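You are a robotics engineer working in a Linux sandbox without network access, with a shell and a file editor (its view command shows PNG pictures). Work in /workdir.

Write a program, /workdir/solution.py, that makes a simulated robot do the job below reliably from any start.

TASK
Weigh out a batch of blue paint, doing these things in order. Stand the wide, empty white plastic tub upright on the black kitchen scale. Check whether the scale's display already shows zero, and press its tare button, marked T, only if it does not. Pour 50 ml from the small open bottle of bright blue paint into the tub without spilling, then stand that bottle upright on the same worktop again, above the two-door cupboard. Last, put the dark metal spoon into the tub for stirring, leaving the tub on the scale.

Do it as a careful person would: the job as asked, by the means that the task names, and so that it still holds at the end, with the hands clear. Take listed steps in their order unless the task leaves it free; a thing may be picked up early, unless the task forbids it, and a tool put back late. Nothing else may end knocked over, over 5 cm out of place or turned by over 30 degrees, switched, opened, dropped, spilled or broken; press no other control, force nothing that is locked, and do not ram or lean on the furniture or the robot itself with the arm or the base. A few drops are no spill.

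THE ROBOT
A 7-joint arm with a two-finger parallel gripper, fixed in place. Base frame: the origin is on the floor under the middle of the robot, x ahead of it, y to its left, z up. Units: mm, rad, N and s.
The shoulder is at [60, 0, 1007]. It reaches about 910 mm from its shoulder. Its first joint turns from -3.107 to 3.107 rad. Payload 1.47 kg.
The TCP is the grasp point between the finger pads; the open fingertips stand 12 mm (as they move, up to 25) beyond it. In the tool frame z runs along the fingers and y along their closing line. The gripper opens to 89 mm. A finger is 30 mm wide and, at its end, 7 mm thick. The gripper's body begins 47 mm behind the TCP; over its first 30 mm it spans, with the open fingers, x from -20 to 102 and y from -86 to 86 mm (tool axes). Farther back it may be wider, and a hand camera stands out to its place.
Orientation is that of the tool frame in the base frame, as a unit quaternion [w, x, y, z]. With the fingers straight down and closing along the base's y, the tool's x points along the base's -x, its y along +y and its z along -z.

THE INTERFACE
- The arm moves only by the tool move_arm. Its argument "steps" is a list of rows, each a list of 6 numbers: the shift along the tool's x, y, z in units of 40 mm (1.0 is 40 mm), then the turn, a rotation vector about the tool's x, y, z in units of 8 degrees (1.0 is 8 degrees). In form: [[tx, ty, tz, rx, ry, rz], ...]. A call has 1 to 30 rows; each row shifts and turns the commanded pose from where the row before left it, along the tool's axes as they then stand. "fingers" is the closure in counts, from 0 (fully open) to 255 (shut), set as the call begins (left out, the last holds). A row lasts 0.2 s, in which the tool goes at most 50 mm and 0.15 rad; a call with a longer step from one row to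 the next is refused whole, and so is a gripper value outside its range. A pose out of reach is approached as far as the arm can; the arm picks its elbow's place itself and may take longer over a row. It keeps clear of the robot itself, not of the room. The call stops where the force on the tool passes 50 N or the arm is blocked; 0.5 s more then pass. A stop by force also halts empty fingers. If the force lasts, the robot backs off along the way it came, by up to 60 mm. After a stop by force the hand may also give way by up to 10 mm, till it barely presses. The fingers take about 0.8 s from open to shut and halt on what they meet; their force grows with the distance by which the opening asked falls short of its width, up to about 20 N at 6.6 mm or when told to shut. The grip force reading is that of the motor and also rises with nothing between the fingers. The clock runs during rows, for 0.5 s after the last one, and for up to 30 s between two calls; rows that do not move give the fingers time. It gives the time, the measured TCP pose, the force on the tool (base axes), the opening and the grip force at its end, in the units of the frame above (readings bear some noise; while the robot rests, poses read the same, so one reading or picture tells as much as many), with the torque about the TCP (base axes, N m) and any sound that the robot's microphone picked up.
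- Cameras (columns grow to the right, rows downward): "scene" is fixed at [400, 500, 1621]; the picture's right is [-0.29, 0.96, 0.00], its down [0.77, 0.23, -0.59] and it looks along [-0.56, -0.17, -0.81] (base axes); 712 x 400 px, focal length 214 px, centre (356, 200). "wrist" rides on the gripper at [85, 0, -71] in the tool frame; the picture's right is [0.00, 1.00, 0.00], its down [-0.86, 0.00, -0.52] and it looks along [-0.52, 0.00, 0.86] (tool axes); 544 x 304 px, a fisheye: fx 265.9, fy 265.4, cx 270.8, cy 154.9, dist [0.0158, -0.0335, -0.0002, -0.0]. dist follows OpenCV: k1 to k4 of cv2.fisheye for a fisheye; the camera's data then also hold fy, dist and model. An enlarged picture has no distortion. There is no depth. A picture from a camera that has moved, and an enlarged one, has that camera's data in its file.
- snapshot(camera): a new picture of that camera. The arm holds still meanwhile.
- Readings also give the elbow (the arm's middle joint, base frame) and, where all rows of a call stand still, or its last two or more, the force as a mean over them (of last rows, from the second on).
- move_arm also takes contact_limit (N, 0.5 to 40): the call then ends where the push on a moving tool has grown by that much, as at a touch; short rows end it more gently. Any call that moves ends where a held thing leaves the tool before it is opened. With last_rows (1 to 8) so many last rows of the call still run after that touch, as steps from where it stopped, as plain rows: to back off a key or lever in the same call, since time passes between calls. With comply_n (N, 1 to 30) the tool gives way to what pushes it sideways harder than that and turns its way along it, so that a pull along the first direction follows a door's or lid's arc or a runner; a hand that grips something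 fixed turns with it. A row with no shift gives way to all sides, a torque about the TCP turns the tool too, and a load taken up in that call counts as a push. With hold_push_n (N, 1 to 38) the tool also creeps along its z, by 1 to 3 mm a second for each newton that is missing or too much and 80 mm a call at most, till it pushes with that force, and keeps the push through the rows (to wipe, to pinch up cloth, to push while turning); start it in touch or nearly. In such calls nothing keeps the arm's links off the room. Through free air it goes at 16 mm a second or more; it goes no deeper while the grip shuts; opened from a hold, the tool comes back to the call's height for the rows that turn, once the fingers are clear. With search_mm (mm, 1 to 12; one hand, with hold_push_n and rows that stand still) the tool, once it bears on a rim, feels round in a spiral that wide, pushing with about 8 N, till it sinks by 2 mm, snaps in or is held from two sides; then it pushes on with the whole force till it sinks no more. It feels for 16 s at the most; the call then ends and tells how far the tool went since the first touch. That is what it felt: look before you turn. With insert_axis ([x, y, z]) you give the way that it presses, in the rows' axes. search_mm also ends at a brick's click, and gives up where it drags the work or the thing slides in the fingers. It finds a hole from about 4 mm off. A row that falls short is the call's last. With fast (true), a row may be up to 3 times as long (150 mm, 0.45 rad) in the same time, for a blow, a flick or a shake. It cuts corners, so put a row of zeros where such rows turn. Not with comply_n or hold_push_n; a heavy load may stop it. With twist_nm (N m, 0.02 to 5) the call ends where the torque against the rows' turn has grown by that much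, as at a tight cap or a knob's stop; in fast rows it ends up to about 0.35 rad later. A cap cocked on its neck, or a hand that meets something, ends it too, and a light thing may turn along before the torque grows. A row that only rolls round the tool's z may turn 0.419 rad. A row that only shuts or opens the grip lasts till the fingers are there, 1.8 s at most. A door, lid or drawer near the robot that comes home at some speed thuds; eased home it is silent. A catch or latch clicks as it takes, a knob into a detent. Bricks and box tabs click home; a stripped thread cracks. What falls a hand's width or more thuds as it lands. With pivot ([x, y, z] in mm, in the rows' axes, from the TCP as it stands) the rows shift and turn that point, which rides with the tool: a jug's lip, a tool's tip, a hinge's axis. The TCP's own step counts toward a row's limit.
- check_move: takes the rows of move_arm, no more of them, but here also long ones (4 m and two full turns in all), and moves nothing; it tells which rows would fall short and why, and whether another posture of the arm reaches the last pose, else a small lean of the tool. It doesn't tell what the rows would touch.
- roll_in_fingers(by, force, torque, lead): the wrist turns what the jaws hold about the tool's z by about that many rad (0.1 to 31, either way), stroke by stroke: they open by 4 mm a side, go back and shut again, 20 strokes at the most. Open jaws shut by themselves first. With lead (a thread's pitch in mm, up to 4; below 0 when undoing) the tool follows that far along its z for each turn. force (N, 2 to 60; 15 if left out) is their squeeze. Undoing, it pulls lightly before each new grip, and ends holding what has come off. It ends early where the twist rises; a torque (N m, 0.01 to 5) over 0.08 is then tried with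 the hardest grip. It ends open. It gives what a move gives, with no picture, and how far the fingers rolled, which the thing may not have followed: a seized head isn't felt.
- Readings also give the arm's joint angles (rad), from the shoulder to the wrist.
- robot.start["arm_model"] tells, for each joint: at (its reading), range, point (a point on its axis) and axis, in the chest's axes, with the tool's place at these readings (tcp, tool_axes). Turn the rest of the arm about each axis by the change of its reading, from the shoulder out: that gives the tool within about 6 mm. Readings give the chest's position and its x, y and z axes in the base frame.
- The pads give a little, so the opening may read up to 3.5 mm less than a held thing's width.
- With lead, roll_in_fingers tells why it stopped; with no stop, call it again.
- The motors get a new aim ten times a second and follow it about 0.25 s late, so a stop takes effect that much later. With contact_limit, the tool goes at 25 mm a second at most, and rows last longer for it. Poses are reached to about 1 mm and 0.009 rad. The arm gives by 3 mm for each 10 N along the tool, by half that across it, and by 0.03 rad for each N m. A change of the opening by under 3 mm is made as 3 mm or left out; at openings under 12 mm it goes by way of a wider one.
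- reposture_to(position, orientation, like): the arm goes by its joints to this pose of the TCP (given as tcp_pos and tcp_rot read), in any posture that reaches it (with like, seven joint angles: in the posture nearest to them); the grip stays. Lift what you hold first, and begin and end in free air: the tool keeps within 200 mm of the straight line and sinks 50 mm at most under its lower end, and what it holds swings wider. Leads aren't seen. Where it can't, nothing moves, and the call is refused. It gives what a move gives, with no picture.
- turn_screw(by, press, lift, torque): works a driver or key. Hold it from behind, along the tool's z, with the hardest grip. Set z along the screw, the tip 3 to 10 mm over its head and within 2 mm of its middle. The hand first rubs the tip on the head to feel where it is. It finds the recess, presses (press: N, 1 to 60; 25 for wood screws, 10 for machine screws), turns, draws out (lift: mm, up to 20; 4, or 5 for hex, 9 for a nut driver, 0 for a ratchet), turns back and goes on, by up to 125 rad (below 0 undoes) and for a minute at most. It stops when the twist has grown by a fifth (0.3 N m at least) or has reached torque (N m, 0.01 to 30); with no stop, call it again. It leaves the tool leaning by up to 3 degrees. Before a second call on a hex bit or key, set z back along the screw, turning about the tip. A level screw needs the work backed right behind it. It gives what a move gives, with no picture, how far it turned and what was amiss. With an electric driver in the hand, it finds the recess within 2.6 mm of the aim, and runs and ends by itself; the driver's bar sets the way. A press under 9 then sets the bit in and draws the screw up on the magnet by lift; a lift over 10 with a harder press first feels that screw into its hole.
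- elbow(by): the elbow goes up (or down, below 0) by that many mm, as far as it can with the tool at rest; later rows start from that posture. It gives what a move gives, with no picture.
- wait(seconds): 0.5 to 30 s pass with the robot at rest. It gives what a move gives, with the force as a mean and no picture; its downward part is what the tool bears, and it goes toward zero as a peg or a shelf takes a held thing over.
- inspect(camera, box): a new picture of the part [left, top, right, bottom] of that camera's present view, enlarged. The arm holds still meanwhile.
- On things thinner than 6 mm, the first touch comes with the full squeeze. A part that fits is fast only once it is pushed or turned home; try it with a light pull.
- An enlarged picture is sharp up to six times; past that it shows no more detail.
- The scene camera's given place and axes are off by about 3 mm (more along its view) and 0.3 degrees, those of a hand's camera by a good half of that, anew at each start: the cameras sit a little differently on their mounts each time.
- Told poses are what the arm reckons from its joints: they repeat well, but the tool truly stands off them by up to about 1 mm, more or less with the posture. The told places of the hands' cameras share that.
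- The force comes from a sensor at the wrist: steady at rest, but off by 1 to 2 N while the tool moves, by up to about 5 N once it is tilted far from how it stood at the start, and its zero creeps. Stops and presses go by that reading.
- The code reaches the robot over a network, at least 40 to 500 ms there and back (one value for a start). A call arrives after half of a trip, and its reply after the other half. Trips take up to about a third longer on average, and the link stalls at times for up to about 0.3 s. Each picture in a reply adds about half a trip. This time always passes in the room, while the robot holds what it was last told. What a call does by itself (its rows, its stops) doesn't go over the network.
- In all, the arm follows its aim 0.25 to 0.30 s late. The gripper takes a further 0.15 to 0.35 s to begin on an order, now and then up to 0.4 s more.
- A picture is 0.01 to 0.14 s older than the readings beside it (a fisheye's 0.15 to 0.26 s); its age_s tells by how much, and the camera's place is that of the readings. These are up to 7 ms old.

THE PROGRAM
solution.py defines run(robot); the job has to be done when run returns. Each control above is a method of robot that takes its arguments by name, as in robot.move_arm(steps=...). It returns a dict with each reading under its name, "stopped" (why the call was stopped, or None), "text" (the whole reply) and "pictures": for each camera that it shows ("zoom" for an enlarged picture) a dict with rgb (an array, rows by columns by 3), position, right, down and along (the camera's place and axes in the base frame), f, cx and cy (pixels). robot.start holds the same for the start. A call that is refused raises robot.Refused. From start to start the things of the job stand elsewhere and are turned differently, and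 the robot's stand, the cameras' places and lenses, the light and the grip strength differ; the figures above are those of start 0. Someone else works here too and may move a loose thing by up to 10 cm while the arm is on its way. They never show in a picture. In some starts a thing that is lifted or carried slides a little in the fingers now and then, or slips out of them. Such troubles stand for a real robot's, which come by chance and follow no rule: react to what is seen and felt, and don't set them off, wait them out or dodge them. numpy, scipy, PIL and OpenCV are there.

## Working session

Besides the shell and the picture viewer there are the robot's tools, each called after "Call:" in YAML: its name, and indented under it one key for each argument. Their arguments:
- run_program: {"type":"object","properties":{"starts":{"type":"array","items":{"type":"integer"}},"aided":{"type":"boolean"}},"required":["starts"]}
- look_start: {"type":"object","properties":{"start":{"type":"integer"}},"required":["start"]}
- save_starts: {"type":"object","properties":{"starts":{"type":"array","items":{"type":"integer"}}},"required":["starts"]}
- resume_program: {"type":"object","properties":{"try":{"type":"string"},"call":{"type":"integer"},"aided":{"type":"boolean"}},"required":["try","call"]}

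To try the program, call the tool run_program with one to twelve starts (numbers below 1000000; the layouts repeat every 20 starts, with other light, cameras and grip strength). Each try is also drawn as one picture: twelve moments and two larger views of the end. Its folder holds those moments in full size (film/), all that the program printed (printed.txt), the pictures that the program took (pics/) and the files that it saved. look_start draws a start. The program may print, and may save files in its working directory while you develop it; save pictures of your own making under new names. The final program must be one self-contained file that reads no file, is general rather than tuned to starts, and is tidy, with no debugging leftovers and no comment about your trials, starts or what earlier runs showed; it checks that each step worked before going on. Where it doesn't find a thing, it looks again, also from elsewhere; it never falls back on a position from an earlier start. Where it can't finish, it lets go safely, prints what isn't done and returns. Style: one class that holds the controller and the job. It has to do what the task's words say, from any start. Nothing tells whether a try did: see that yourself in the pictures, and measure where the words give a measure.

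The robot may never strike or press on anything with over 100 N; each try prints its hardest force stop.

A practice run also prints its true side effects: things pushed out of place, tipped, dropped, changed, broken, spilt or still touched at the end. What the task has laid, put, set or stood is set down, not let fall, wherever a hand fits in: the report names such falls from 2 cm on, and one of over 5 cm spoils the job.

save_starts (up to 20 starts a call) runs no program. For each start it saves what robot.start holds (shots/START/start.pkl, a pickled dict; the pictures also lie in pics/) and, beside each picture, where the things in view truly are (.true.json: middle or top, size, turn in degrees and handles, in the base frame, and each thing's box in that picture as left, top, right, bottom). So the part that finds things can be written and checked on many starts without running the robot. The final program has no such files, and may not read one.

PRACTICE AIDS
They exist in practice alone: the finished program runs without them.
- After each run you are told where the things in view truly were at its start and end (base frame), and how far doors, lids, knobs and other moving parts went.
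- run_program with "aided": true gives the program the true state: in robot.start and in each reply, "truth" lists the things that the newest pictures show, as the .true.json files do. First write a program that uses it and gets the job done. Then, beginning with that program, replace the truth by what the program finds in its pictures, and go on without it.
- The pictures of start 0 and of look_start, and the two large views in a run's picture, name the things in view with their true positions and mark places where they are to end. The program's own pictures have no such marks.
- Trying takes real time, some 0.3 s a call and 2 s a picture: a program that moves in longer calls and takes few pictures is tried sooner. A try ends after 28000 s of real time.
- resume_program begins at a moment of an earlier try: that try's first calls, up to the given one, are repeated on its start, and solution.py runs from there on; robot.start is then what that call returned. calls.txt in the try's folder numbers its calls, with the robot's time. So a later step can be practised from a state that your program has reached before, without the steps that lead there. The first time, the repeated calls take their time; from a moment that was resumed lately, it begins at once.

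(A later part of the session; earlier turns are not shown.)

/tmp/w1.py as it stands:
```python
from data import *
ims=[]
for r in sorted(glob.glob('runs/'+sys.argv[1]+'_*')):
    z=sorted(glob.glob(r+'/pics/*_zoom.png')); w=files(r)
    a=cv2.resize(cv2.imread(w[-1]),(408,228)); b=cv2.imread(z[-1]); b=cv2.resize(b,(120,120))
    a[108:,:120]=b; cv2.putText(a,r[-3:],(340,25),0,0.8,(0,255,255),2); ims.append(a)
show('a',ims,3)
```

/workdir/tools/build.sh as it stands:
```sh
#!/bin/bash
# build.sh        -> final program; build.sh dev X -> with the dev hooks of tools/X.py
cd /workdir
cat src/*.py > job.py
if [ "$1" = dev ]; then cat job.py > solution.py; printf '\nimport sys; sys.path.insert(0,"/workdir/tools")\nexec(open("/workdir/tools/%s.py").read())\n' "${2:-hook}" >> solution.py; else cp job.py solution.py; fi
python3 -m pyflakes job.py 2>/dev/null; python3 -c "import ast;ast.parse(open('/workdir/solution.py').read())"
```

```bash
cd /workdir && sed -n 330,520p src/d_job.py; sed -n 420,560p solution.py
```

```text
            if grams is not None:
                return grams
        raise RuntimeError("the display cannot be read with the bottle over the tub")

    def pour(self):
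        """Tilts the bottle on, ever more slowly, until the tub holds the batch.

        While paint runs the display may show too much, so only readings with the bottle
        tilted back count, and a leap of the display in a slow top-up is not taken for paint.
        """
        tilt = FIRST_TILT + 6 * DEG
        while self.paint < BATCH_G - 1.5:
            poured = shown = self.paint
            leap = 2.5 if self.paint > BATCH_G - 2 * STREAM_G else BATCH_G
            while poured < BATCH_G - 1:
                if tilt > LAST_TILT:
                    raise RuntimeError("no more paint comes from the bottle")
                self.tilt_to(tilt)
                self.check_grip()
                before, shown = shown, self.reading()
                if shown is None:
                    tilt += np.clip((BATCH_G - poured) / 40, 0.3, 1.2) * DEG
                    break
                poured = np.clip(poured + np.clip(shown - before, 0, leap), shown - STREAM_G, shown)
                if shown - before < max(1, (BATCH_G - poured) / 7):
                    tilt += np.clip((BATCH_G - poured) / 20, 0.4, 2.2) * DEG
            self.paint = self.interrupt_pour()
        self.tilt_to(0.0)
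        self.rest(1.5)

    def bottle_stands(self):
        """Looks at the bottle from close by, and if need be from above."""
        if self.stays_put("bottle"):
            return True
        place, views = self.things["bottle"][0], []
        for side in (-1, 0, 1):
            self.go_to_station(self.azimuth_of(place) + side * SURVEY_STEP)
            views.append(self.look())
        return self.find("bottle", views, place, 120)

    def pour_batch(self):
        """Pours, stands the bottle back and checks the weight from a better view; tops up if it is short."""
        for _ in range(4):
            self.paint = self.weigh()
            if self.paint >= BATCH_G - 4:
                return
            self.take_bottle()
            if not self.plan_pour(self.load)[0]:
                self.set_down_nearer(np.array([-30, 0, 30]) * DEG)
                self.take_bottle()
            self.bring_bottle_to_tub()
            self.pour()
            self.put_back()
            if not self.bottle_stands():
                print("The bottle was set down, but is not seen standing.")
            self.go_to_station(self.azimuth_of(self.things["tub"][0]))
        raise RuntimeError("the scale does not come up to the batch's weight")

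    # ------------------------------------------------------------------ the spoon

    def plan_spoon_release(self, load, start=None):
        """Ranks ways to stand the spoon steeply in the tub, bowl first: ranking, poses at the bottom."""
        tub = self.things["tub"][0]
        handle, slope = combinations(np.arange(0, 360, 15) * DEG, [58 * DEG, 66 * DEG])
        R = turn(UP, handle) @ turn([0, -1, 0], slope) @ load["axes"].T
        p = tub - unit(handle) * 26 + UP * 5 - R @ (load["foot"] + load["axes"] @ SPOON_TIP)
        wall = self.rings(tub, np.eye(3), [(TUB_RIM, TUB_HEIGHT - down) for down in (0, 20, 40)], 48)
        gap = self.hand_gaps(p, R, SPOON_RELEASE, wall)
        cost = np.where(gap > 10, 600 / gap.clip(1, 25), np.inf)
        poses = [(p + UP * SPOON_HOVER, R), (p, R)]
        return self.rank(poses, cost, self.hand_points(SPOON_RELEASE), ["tub"], start), (p, R)

    def plan_spoon_grip(self):
        """Ranks pinches of the handle, those first that allow a release in the tub.

        Near its neck the handle stands highest, and comes deepest between the pads.
        A pinch askew, which turns the spoon as it shuts, reaches farther.
        """
        place, yaw = self.things["spoon"]
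        pinch, lean, skew = combinations([18, 28, 38, 48], np.array([-40, -25, -12, 0, 12, 20, 28, 32, 40, 50]) * DEG,
                                         np.array([0, -40, 40]) * DEG)
        R = tool_axes(yaw + skew + np.pi, np.pi / 2 - lean, np.where(lean < 30 * DEG, np.pi, 0))
        corner = R[..., 2] * self.fingertip(SPOON_OPENING) - R[..., 0] * np.copysign(15, R[:, 2:, 0] - 1e-6)
        p = place + unit(yaw) * pinch[:, None] - corner
        lookout = (place - R[..., 2] * 125 - R[..., 0] * 12, R)
        cost = 3 * pinch + 200 * np.maximum(-lean, 0) + 2000 * np.abs(skew)
        cost[(skew != 0) & (np.abs(lean) < 22 * DEG)] = np.inf
        poses = [lookout, (p - R[..., 2] * 40, R), (p, R)]
        grips = self.rank(poses, cost, self.hand_points(SPOON_OPENING), ["worktop"])
        ranking = []
        for cost, choice, first, last in grips[:24]:
            load = {"foot": (place - p[choice]) @ R[choice], "axes": R[choice].T @ turn(UP, yaw)}
            releases = not skew[choice] and self.plan_spoon_release(load, (p[choice] + UP * 40, R[choice], last))[0]
            ranking.append((cost + (releases[0][0] if releases else 1000), choice, first, last))
        return sorted(ranking, key=lambda entry: entry[0]), lookout, (p, R)

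    def take_spoon(self):
        self.go_to_station(self.azimuth_of(self.things["spoon"][0] if "spoon" in self.things else self.p))
        p, R = self.reach_for("spoon", self.plan_spoon_grip, SPOON_OPENING, [40])
        self.follow(p + UP * 10, R, speed=10)
        if not self.touch(-UP * 18, 2.5):
            raise RuntimeError("the fingers did not meet the worktop beside the spoon")
        place, yaw = self.things["spoon"]
        skew, pinch = wrap(2 * (bearing(R[:, 1]) - yaw) + np.pi) / 2, p + R[:, 2] * self.fingertip(0)
        place, axes = pinch + turn(UP, skew) @ (place - pinch), turn(UP, yaw + skew)
        self.things["spoon"] = (place, yaw + skew)
        outline = self.box_points([[(-SPOON_HALF, -20, 0), (-15, 20, 12)], [(-15, 0, 4), (SPOON_HALF, 0, 4)]])
        self.take("spoon", outline @ axes.T + place, (1.5, 18), SPOON_OPENING, self.R.T @ axes)
        self.shift(UP * 20, speed=8)
        self.check_grip()

    def let_spoon_hang(self):
        """Raises the spoon by its handle, so that the handle's wide end wedges in the fingers."""
        slope = np.array([80, 60, 40, 20, 0]) * DEG
        axes, tip = self.load["axes"], self.load["foot"] + self.load["axes"] @ SPOON_TIP
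        R = self.R @ axes @ turn([0, -1, 0], slope) @ axes.T
        p = self.p + self.R @ tip + UP * 5 + self.R @ axes[:, 0] * 70 * np.sin(slope)[:, None] - R @ tip
        ranking = [entry for entry in self.rank([(p, R)], -150 * slope, self.moving_points(), ["worktop"])
                   if self.plan_spoon_release(self.load, (p[entry[1]], R[entry[1]], entry[3]))[0]]
        self.go_to_best(ranking, (p, R), margin=12, speed=18)

    def stand_spoon_in_tub(self):
        """Lowers the spoon until it touches the tub's bottom, and lets it lean on the wall."""
        ranking, (p, R) = self.plan_spoon_release(self.load)
        choice = self.go_to_best(ranking, (p + UP * SPOON_HOVER, R), speed=24)
        self.check_grip()
        self.check_tub()
        self.follow(p[choice] + UP * 45, R[choice], speed=10, contact_limit=3)
        self.touch(-UP * 52, 2)
        self.load = None
        self.set_fingers(SPOON_RELEASE)
        self.shift(UP * 130, speed=12)
        self.go_to_station(self.azimuth_of(self.p))

    def spoon_is_in_tub(self):
        return self.weigh() > self.paint + SPOON_G / 2

    def add_spoon(self):
        if "spoon" not in self.things and self.spoon_is_in_tub():
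            return
        self.take_spoon()
        if np.linalg.norm((self.p - self.shoulder)[:2]) > EASY_REACH or not self.plan_spoon_release(self.load)[0]:
            self.set_down_nearer(np.array([-120, -75, 75, 120]) * DEG)
            self.take_spoon()
        self.let_spoon_hang()
        self.stand_spoon_in_tub()
        if not self.spoon_is_in_tub():
            raise RuntimeError("the scale does not show the spoon's weight")

    # ------------------------------------------------------------------ the whole job

    def withdraw(self):
        """Puts down what the hand holds, and brings it clear of everything."""
        self.rest()
        if self.holds():
            if self.tilt:
                self.tilt_to(0.0)
            self.put_back()
        else:
            load, self.load, self.tilt = self.load, None, 0.0
            if load:
                self.set_fingers(load["opening"])
            if self.p[2] < WORKTOP_Z + 200:
                self.shift(UP * 15 - self.R[:, 2] * 60, speed=14)
        self.go_to_station(self.azimuth_of(self.p))

    def attempt(self, action):
        """Does something, and tells whether that went well."""
        try:
            action()
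            return True
        except Exception as trouble:
            print("Trouble:", trouble)
            return False

    def start_afresh(self):
        """After a trouble: clears the hand, looks round again and sees that the tub is on the scale."""
        if self.aim is not None:
            self.shunned.append(self.aim)
        self.withdraw()
        self.survey(["tub", "scale"])
        self.stand_tub_on_scale()

    def run(self):
        steps = [("stand the tub on the scale", self.stand_tub_on_scale),
                 ("bring the scale's display to zero", self.zero_scale),
                 ("pour the paint and stand the bottle back", self.pour_batch),
                 ("put the spoon into the tub", self.add_spoon)]
        self.attempt(lambda: self.survey(["tub", "bottle", "scale", "spoon"]))
        in_order, troubles = "tub" in self.things and "scale" in self.things, 0
        while steps and troubles < MOST_TROUBLES:
    def go(self, p, R, skip=(), margin=25.0, **options):
        """Moves to a pose by a clear way."""
        way = self.route(p, R, skip, margin=margin)
        if way is None:
            raise RuntimeError("there is no clear way for the arm")
        self.follow(*way, **options)

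    def go_to_best(self, ranking, pose, margin=25.0, **options):
        """Moves to the first pose of the best ranked choice that has a clear way, and gives that choice."""
        for share, (_, choice, posture, _) in itertools.product((1.0, 0.6), ranking[:8]):
            way = self.route(pose[0][choice], pose[1][choice], like=posture, margin=share * margin)
            if way and self.feasible(*way):
                self.aim = (pose[0][choice], pose[1][choice])
                self.follow(*way, **options)
                return choice
        raise RuntimeError("there is no clear way for the arm")

    def shift(self, vector, **options):
        self.follow(self.p + vector, self.R, **options)

    def feasible(self, places, axes):
        """Whether the robot itself expects to follow a path."""
        picks = np.unique(np.linspace(0, len(places) - 1, 29).round().astype(int))
        p, R = np.concatenate([[self.p], places[picks]]), np.concatenate([[self.R], axes[picks]])
        rows = np.c_[apply(inverse(R[:-1]), np.diff(p, axis=0)) / 40,
                     turn_vector(inverse(R[:-1]) @ R[1:]) / (8 * DEG)]
        return "would fall short" not in self.robot.check_move(steps=rows.tolist())["text"]

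    def touch(self, vector, force, speed=2.0):
        """Moves slowly by a vector until something is felt, and tells whether it was."""
        rows = self.rows(self.p + vector, self.R, max(speed, np.linalg.norm(vector) / 27), 0.1)
        return bool(self.note(self.robot.move_arm(steps=rows, contact_limit=force))["stopped"])

    def set_fingers(self, opening):
        self.note(self.robot.move_arm(steps=[[0.0] * 6] * 6, fingers=self.counts(opening)))

    def rest(self, seconds=0.5):
        self.note(self.robot.wait(seconds=seconds))

    def station(self, azimuth, farther=0.0):
        """A pose high over the worktop, with the camera looking down on it; elsewhere after each vain survey."""
        reach = STATION_REACHES[self.vain_surveys % len(STATION_REACHES)] + farther
        place = self.shoulder + unit(np.float64(azimuth)) * reach
        place[2] = WORKTOP_Z + STATION_HEIGHT
        return place, tool_axes(azimuth, 46 * DEG)

    def go_to_station(self, azimuth):
        """Brings the empty hand to a station with the elbow straight up, and tells whether that had room."""
        rise = WORKTOP_Z + STATION_HEIGHT - self.p[2]
        if rise > 65:
            here = self.azimuth_of(self.p)
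            poses = [self.station(here + side * DEG) for side in (0, 25, -25)]
            poses += [(self.p + UP * rise - unit(here) * inward, self.R) for inward in (120, 70)]
            way = next((way for way in itertools.starmap(self.route, poses) if way and self.feasible(*way)), None)
            if way:
                self.follow(*way)
            else:
                self.shift(UP * (rise - 60) - unit(here) * 60)
        for farther in (0, 40, 80):
            p, R = self.station(azimuth, farther)
            q, _ = self.solve(np.array([[wrap(azimuth), -0.8, 0, 2.25, 0, 0.95, 0]]), p, R, rounds=12)
            quaternion = np.roll(Rotation.from_matrix(R).as_quat(), 1)
            try:
                reply = self.robot.reposture_to(position=p.tolist(), orientation=quaternion.tolist(),
                                                like=q[0].tolist())
            except self.robot.Refused:
                continue
            if self.note(reply)["stopped"]:
                raise RuntimeError("the arm was stopped: " + str(reply["stopped"]))
            return True
        self.rest()
        return False
    # ------------------------------------------------------------------ pictures

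    @staticmethod
    def project(view, points):
        """The pixels at which points show in a view."""
        rays = points - view["position"]
        x, y, z = (rays @ view[key] for key in ("right", "down", "along"))
        if view.get("model") == "fisheye":
            off = np.hypot(x, y) + 1e-9
            angle = np.minimum(np.arctan2(off, z), 1.4)
            gain = angle * np.polyval(np.r_[view["dist"][::-1], 1], angle ** 2) / off
        else:
            gain = 1 / np.maximum(z, 1e-3)
        return np.stack([view["cx"] - 0.5 + view["f"] * gain * x,
                         view["cy"] - 0.5 + view.get("fy", view["f"]) * gain * y], -1)

    def sample(self, view, image, points):
        """An image of a view, read off at a grid of points."""
        pixels = self.project(view, points).clip(-1e4, 1e4).astype(np.float32)
        return cv2.remap(np.asarray(image, np.float32), pixels, None, cv2.INTER_LINEAR)

    def silhouette(self, view, size, bodies):
        """The mask of convex bodies, each given by points, in a view."""
        mask = np.zeros(size[::-1], np.uint8)
        for points in bodies:
            ahead = points[(points - view["position"]) @ view["along"] > 0]
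            if len(ahead):
                pixels = self.project(view, ahead).clip(-2e4, 2e4).round().astype(np.int32)
                cv2.fillConvexPoly(mask, cv2.convexHull(pixels), 1)
        return mask

    def camera_at(self, p, R):
        """The hand camera's data with the tool at a pose."""
        axes = {key: R @ axis for key, axis in self.lens_axes.items()}
        return dict(self.lens, position=p + R @ self.lens_place, **axes)

    def open_view(self, view, size, p, R, opening, bodies=()):
        """The part of a hand camera's view that the fingers and some bodies leave free."""
        fingers = [self.box_points([box], 100) @ R.T + p for box in self.finger_boxes(opening)]
        hidden = cv2.dilate(self.silhouette(view, size, fingers + list(bodies)), np.ones((9, 9), np.uint8))
        if view.get("model") == "fisheye":
            rows, columns = np.indices(hidden.shape)
            hidden[np.hypot(columns - size[0] / 2, rows - size[1] / 2) > 0.49 * size[0]] = 1
        return 1 - hidden

    def prepare(self, picture):
        view = {key: np.asarray(value) if isinstance(value, list) else value for key, value in picture.items()}
        view["size"] = view["rgb"].shape[1::-1]
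        held = [self.load["points"] @ self.R.T + self.p] if self.load else []
        view["free"] = self.open_view(view, view["size"], self.p, self.R, self.opening, held)
        view["grey"] = view["rgb"].astype(np.float32).mean(2)
        return view

    def look(self):
        self.rest()
        return self.prepare(self.robot.snapshot(camera="wrist")["pictures"]["wrist"])

    def look_closely(self, point, radius):
        """An enlarged picture of the ball round a point, or None if that is out of view."""
        camera = self.camera_at(self.p, self.R)
        pixel = self.project(camera, point)
        half = max(radius * camera["f"] / np.linalg.norm(point - camera["position"]), 30)
        box = np.clip([pixel - half, pixel + half], 0, self.lens_size).round().astype(int)
        if np.any(box[1] - box[0] < half):
            return None
        return self.prepare(self.robot.inspect(camera="wrist", box=box.ravel().tolist())["pictures"]["zoom"])

    @staticmethod
    def grid(middle, z, half, pitch, yaw=0.0):
```

```bash
cd /workdir && ls runs/029_start310 runs/029_start310/film runs/029_start310/pics | head -120
```

```text
runs/029_start310:
calls.txt
film
film.png
pics
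printed.txt
solution.py

runs/029_start310/film:
00_0s.png
01_46s.png
02_68s.png
03_103s.png
04_147s.png
05_188s.png
06_263s.png
07_326s.png
08_451s.png
09_621s.png
10_689s.png
11_774s.png

runs/029_start310/pics:
000_scene.json
000_scene.png
000_wrist.json
000_wrist.png
003_wrist.json
003_wrist.png
007_wrist.json
007_wrist.png
010_wrist.json
010_wrist.png
014_wrist.json
014_wrist.png
017_wrist.json
017_wrist.png
021_wrist.json
021_wrist.png
024_wrist.json
024_wrist.png
028_wrist.json
028_wrist.png
031_wrist.json
031_wrist.png
038_wrist.json
038_wrist.png
042_wrist.json
042_wrist.png
052_wrist.json
052_wrist.png
061_wrist.json
061_wrist.png
066_wrist.json
066_wrist.png
071_wrist.json
071_wrist.png
079_wrist.json
079_wrist.png
083_wrist.json
083_wrist.png
086_wrist.json
086_wrist.png
090_wrist.json
090_wrist.png
093_wrist.json
093_wrist.png
096_wrist.json
096_wrist.png
100_wrist.json
100_wrist.png
103_wrist.json
103_wrist.png
107_wrist.json
107_wrist.png
112_wrist.json
112_wrist.png
115_wrist.json
115_wrist.png
124_wrist.json
124_wrist.png
132_wrist.json
132_wrist.png
137_wrist.json
137_wrist.png
138_zoom.json
138_zoom.png
140_zoom.json
140_zoom.png
146_wrist.json
146_wrist.png
154_wrist.json
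154_wrist.png
155_zoom.json
155_zoom.png
157_zoom.json
157_zoom.png
162_wrist.json
162_wrist.png
163_zoom.json
163_zoom.png
165_zoom.json
165_zoom.png
174_wrist.json
174_wrist.png
178_wrist.json
178_wrist.png
181_wrist.json
181_wrist.png
197_wrist.json
197_wrist.png
200_wrist.json
200_wrist.png
203_wrist.json
203_wrist.png
206_wrist.json
206_wrist.png
210_wrist.json
210_wrist.png
213_wrist.json
```

```bash
cd /workdir
cat > solution.py <<'EOF'
def run(robot):
    print(robot.start["text"])
    r = robot.wait(seconds=0.5)
    print(r["text"])
    robot.snapshot(camera="wrist")
    robot.snapshot(camera="scene")
    robot.inspect(camera="scene", box=[320, 90, 500, 230])
EOF
```

```text
(no output)
```

Call:
resume_program:
  try: "029_start310"
  call: 155
  aided: true

```text
start 310: the program ran to its end; ended at 236 s after 4 calls; force stops 0; side effects: bottle cyan is still touched; picture: runs/030_start310/film.png
truly, at the start (base frame, mm): rinse tub middle [316.0, 450.0, 930.0], turned -40.0 degrees; kitchen scale pan top [215.0, 687.0, 888.0], turned -45.0 degrees; kitchen scale tare button middle [180.0, 575.0, 889.0], slid to -0.0 (shut 0.0, open 2.0); cyan paint bottle middle [498.0, 221.0, 930.0], turned -159.0 degrees; paint cupboard worktop top [480.0, 450.0, 870.0], turned -45.0 degrees; old spoon middle [192.0, 358.0, 873.0], turned -38.0 degrees
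truly, at the end (base frame, mm): rinse tub middle [214.0, 693.0, 948.0], turned -34.0 degrees; kitchen scale pan top [215.0, 687.0, 888.0], turned -45.0 degrees; kitchen scale tare button middle [180.0, 575.0, 889.0], slid to -0.0 (shut 0.0, open 2.0); cyan paint bottle middle [497.0, 218.0, 964.0], turned -161.0 degrees; paint cupboard worktop top [480.0, 450.0, 870.0], turned -45.0 degrees; old spoon middle [192.0, 358.0, 873.0], turned -38.0 degrees; cyan bottle cap middle [707.0, 283.0, 885.0], turned 45.0 degrees; white paint bottle middle [627.0, 547.0, 945.0], turned -45.0 degrees; white bottle cap middle [627.0, 547.0, 1015.0], turned -45.0 degrees; white squeeze bottle middle [499.0, 590.0, 955.0], turned -45.0 degrees; white nozzle cap middle [499.0, 590.0, 1053.0], turned -45.0 degrees; white nozzle tip middle [499.0, 590.0, 1077.0], turned -45.0 degrees
truly, parts that move: kitchen scale tare button slides from 0 (shut) to 2 (open) mm: -0 at the start, -0 to 1.6 on the way, -0 at the end; left paint cupboard door turns from 0 (shut) to 108 (open) degrees: 0 at the start, 0 to 0 on the way, 0 at the end
time: 233.7
tcp_pos: [489.6, 221.4, 971.9]
tcp_rot: [0.453, 0.179, 0.868, -0.093]
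force: [0.0, 0.2, -2.2]
torque: [-0.05, -0.05, -0.02]
opening: 48.1
finger_force: 28.7
joint angles: [0.817, -0.115, -0.038, 2.388, -1.272, 0.923, -1.091]
elbow: [73.9, 12.2, 1303.8]
joints allow a turn about the tool's z of: [4.014, -1.92]
chest position: [-0.0, -0.0, 1007.1]
chest axes: [[1.0, 0.0, 0.0], [0.0, 1.0, 0.0], [0.0, 0.0, 1.0]]
time: 234.9
tcp_pos: [489.6, 221.3, 971.7]
tcp_rot: [0.453, 0.179, 0.868, -0.093]
force: [-0.1, 0.3, -2.2]
mean force: [-0.01, 0.22, -2.1]
torque: [-0.05, -0.05, -0.02]
opening: 48.1
finger_force: 27.5
joint angles: [0.817, -0.115, -0.038, 2.389, -1.272, 0.923, -1.091]
elbow: [73.9, 12.2, 1303.8]
chest position: [-0.0, -0.0, 1007.1]
chest axes: [[1.0, 0.0, 0.0], [0.0, 1.0, 0.0], [0.0, 0.0, 1.0]]
```

Call:
resume_program:
  try: "029_start310"
  call: 157
  aided: true

```text
start 310: the program ran to its end; ended at 238 s after 4 calls; force stops 0; side effects: bottle cyan tipped; spilled 88 ml or g; bottle cyan was dropped, not set down; something was spilt; picture: runs/031_start310/film.png
truly, at the start (base frame, mm): rinse tub middle [316.0, 450.0, 930.0], turned -40.0 degrees; kitchen scale pan top [215.0, 687.0, 888.0], turned -45.0 degrees; kitchen scale tare button middle [180.0, 575.0, 889.0], slid to -0.0 (shut 0.0, open 2.0); cyan paint bottle middle [498.0, 221.0, 930.0], turned -159.0 degrees; paint cupboard worktop top [480.0, 450.0, 870.0], turned -45.0 degrees; old spoon middle [192.0, 358.0, 873.0], turned -38.0 degrees
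truly, at the end (base frame, mm): rinse tub middle [214.0, 693.0, 948.0], turned -34.0 degrees; kitchen scale pan top [215.0, 687.0, 888.0], turned -45.0 degrees; kitchen scale tare button middle [180.0, 575.0, 889.0], slid to -0.0 (shut 0.0, open 2.0); cyan paint bottle middle [560.0, 321.0, 894.0], turned 131.0 degrees; paint cupboard worktop top [480.0, 450.0, 870.0], turned -45.0 degrees; old spoon middle [192.0, 358.0, 873.0], turned -38.0 degrees; cyan bottle cap middle [707.0, 283.0, 885.0], turned 45.0 degrees; white nozzle cap middle [499.0, 590.0, 1053.0], turned -45.0 degrees; white bottle cap middle [627.0, 547.0, 1015.0], turned -45.0 degrees; white nozzle tip middle [499.0, 590.0, 1077.0], turned -45.0 degrees; white squeeze bottle middle [499.0, 590.0, 955.0], turned -45.0 degrees; white paint bottle middle [627.0, 547.0, 945.0], turned -45.0 degrees
truly, parts that move: kitchen scale tare button slides from 0 (shut) to 2 (open) mm: -0 at the start, -0 to -0 on the way, -0 at the end
time: 236.4
tcp_pos: [478.1, 311.8, 1031.5]
tcp_rot: [0.46, 0.09, 0.882, -0.047]
force: [-0.2, 0.3, -0.2]
torque: [-0.03, -0.03, -0.03]
opening: 36.3
finger_force: 2.1
joint angles: [0.871, -0.106, 0.038, 2.232, -1.185, 0.913, -1.295]
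elbow: [71.9, 17.2, 1303.8]
joints allow a turn about the tool's z of: [4.363, -1.745]
chest position: [-0.0, -0.0, 1007.1]
chest axes: [[1.0, 0.0, 0.0], [0.0, 1.0, 0.0], [0.0, 0.0, 1.0]]
stopped in row 8: the held thing left the tool; the commanded pose is now the measured one
time: 237.5
tcp_pos: [478.1, 311.9, 1031.5]
tcp_rot: [0.46, 0.091, 0.882, -0.047]
force: [-0.2, -0.1, -0.3]
mean force: [-0.08, 0.14, -0.37]
torque: [0.0, -0.05, 0.01]
opening: 0.0
finger_force: 22.7
joint angles: [0.871, -0.106, 0.038, 2.232, -1.185, 0.913, -1.293]
elbow: [71.9, 17.2, 1303.8]
chest position: [-0.0, -0.0, 1007.1]
chest axes: [[1.0, 0.0, 0.0], [0.0, 1.0, 0.0], [0.0, 0.0, 1.0]]
```

```bash
cd /workdir && tools/build.sh && cmp solution.py job_029.py && ls -d runs/03*; ls runs/03*/pics | tail -30
```

```text
runs/030_start310
runs/031_start310
runs/030_start310/pics:
188_wrist.json
188_wrist.png
189_scene.json
189_scene.png
190_zoom.json
190_zoom.png

runs/031_start310/pics:
190_wrist.json
190_wrist.png
191_scene.json
191_scene.png
192_zoom.json
192_zoom.png
```

```bash
cd /workdir && python3 -c "
from PIL import Image
fs=['runs/030_start310/pics/188_wrist.png','runs/030_start310/pics/190_zoom.png','runs/031_start310/pics/190_wrist.png','runs/031_start310/pics/192_zoom.png']
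ims=[Image.open(f).convert('RGB') for f in fs]
W=Image.new('RGB',(1400,1000))
for i,im in enumerate(ims):
    s=min(700/im.width,500/im.height)
    W.paste(im.resize((int(im.width*s),int(im.height*s))),((i%2)*700,(i//2)*500))
W.save('view/a.png')
"
```

```text
(no output)
```

View /workdir/view/a.png

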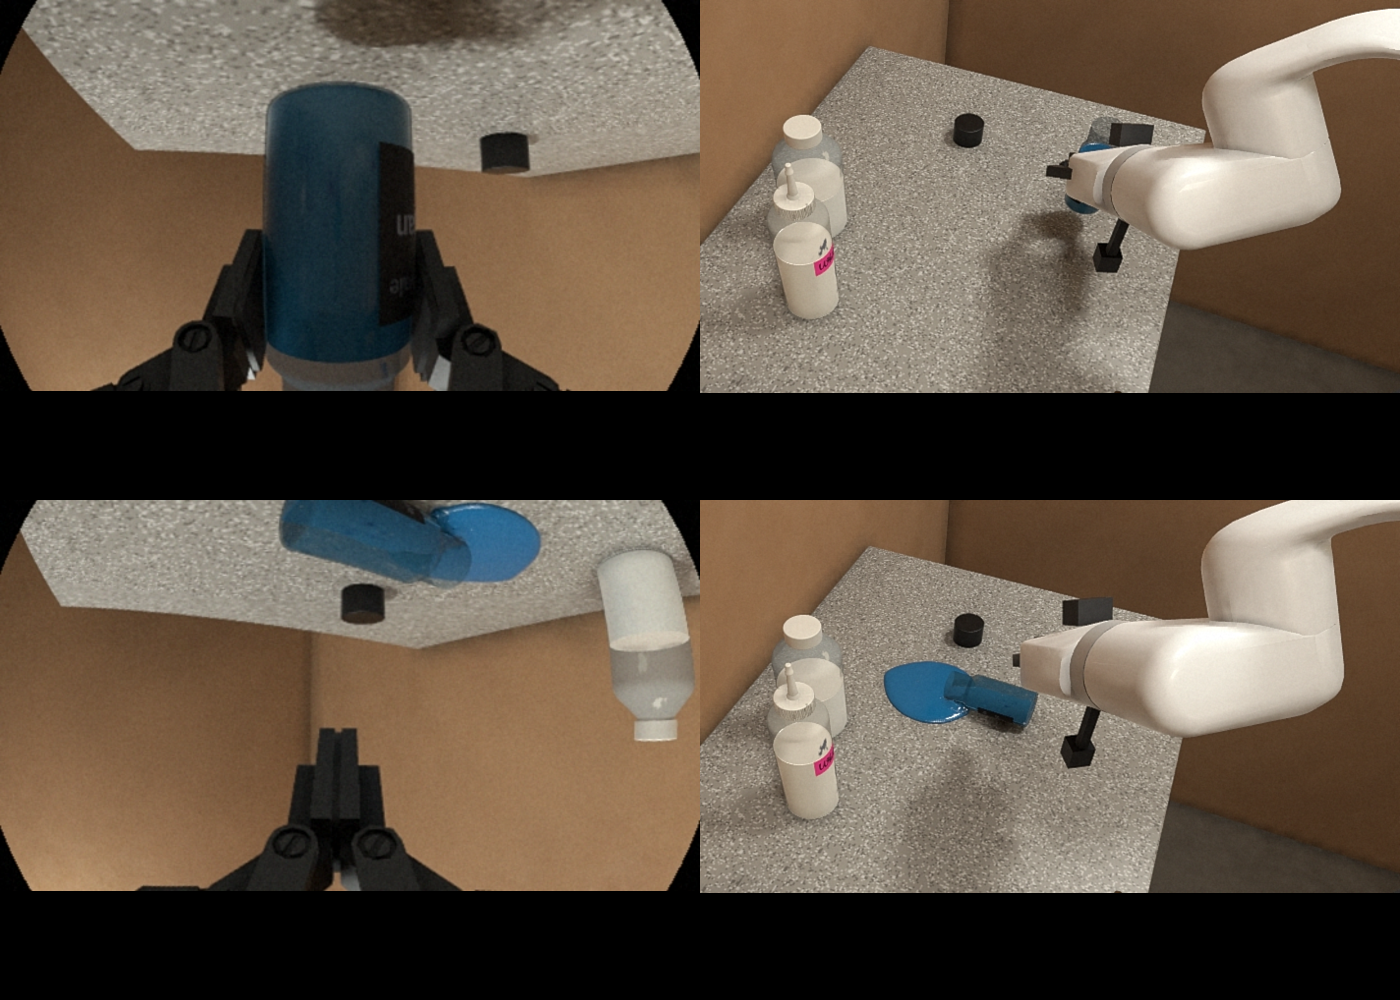

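```bash
cd /workdir && cmp solution.py job_029.py && cmp solution.py runs/029_start300/solution.py && echo same && ./py /tmp/w1.py 029; for d in runs/029_*; do echo $d $(wc -l < $d/printed.txt) $(tail -1 $d/calls.txt); done
```

```text
same
runs/029_start300 1 295 404.4 s reposture_to
runs/029_start301 1 251 396.6 s reposture_to
runs/029_start302 1 250 419.5 s reposture_to
runs/029_start304 1 259 439.4 s reposture_to
runs/029_start305 1 284 412.0 s reposture_to
runs/029_start306 1 254 372.8 s reposture_to
runs/029_start307 1 248 371.1 s reposture_to
runs/029_start309 1 251 339.6 s reposture_to
runs/029_start310 10 588 774.2 s reposture_to
runs/029_start311 1 252 365.1 s reposture_to
runs/029_start312 1 285 374.0 s reposture_to
runs/029_start316 1 259 419.4 s reposture_to
```

View /workdir/view/a.png

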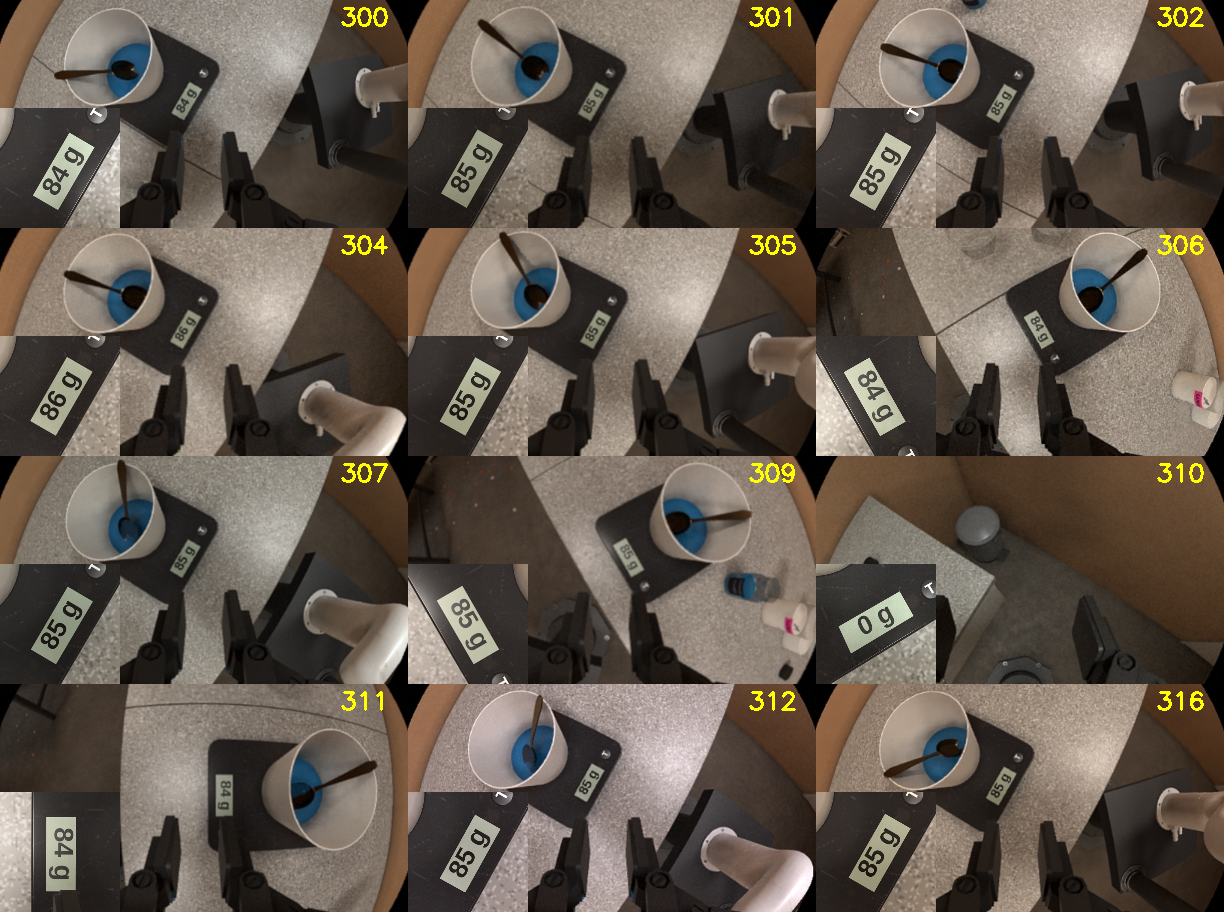

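```bash
cd /workdir && python3 - <<'EOF'
import glob
from PIL import Image, ImageDraw
import numpy as np
ds=[d for d in sorted(glob.glob('runs/029_*')) if not d.endswith('310')]
W=Image.new('RGB',(4*400,3*330))
for i,d in enumerate(ds):
    f=sorted(glob.glob(d+'/pics/*_wrist.png'))[-1]
    im=Image.open(f).convert('RGB').crop((170,140,370,304)).resize((400,328),Image.LANCZOS)
    im=Image.fromarray((255*(np.asarray(im)/255.)**0.65).astype('uint8'))
    ImageDraw.Draw(im).text((5,5),d[-3:],fill=(255,255,0))
    W.paste(im,((i%4)*400,(i//4)*330))
W.save('view/b.png')
EOF
grep -n -i -E "start [0-9]|run [0-9]|debug|truth|pickle|open\(|imwrite|TODO" solution.py; python3 -m pyflakes solution.py 2>&1 | head; grep -c "^class " solution.py
```

```text
python3.13: No module named pyflakes
1
```

View /workdir/view/b.png

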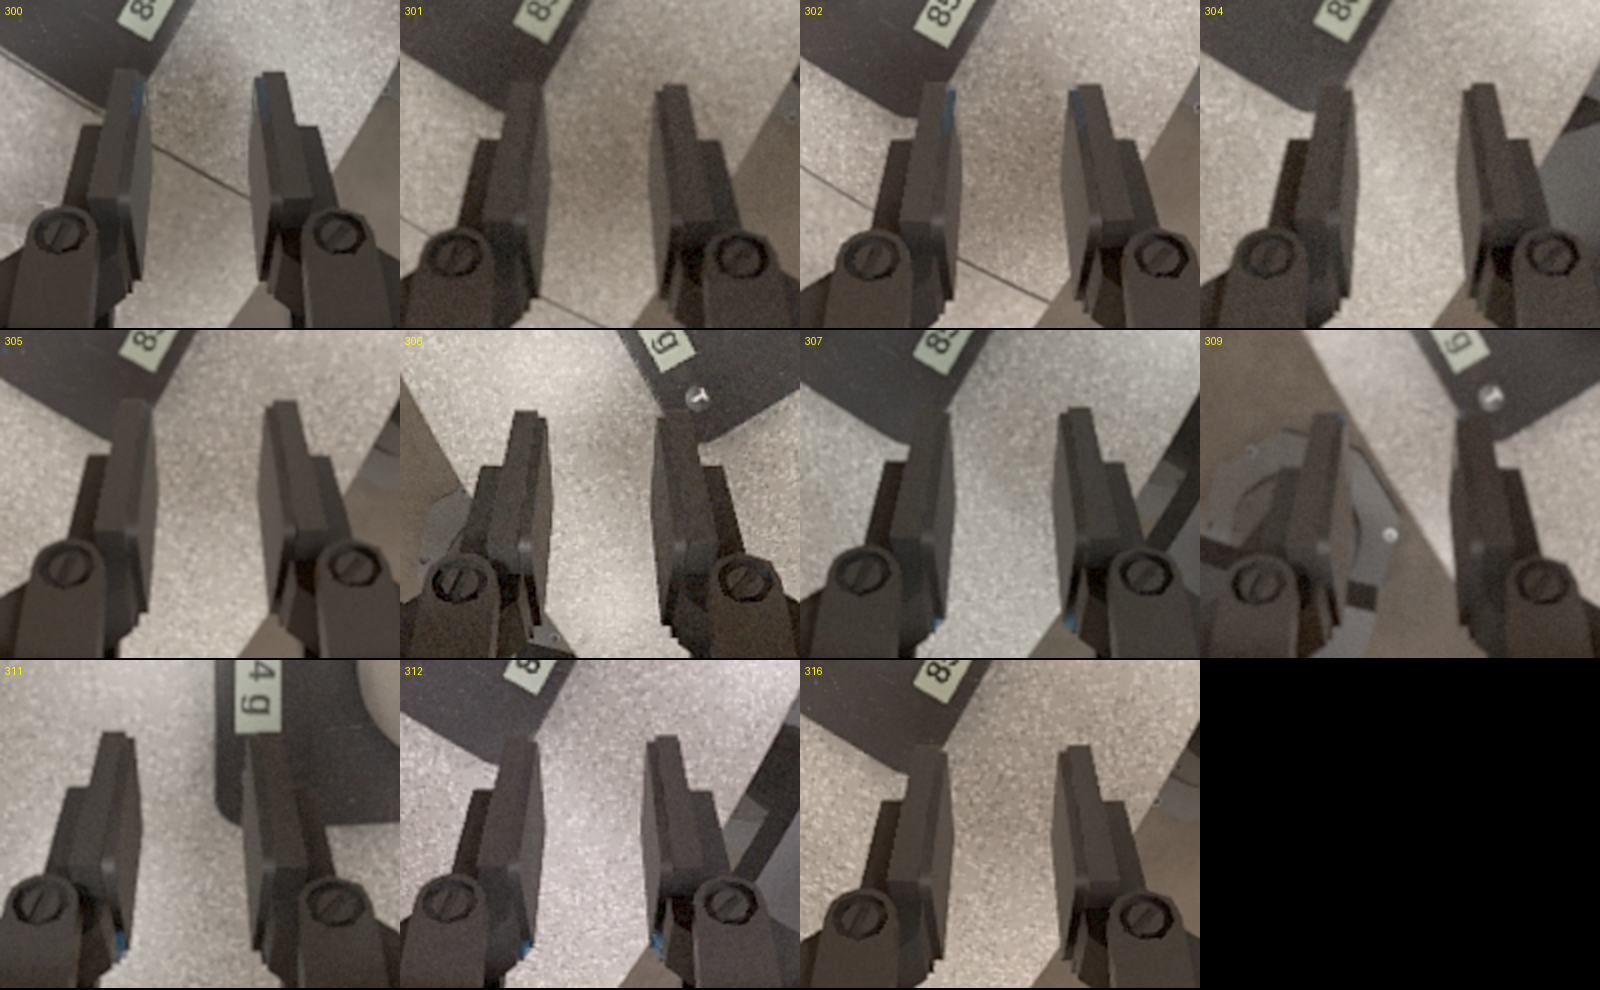

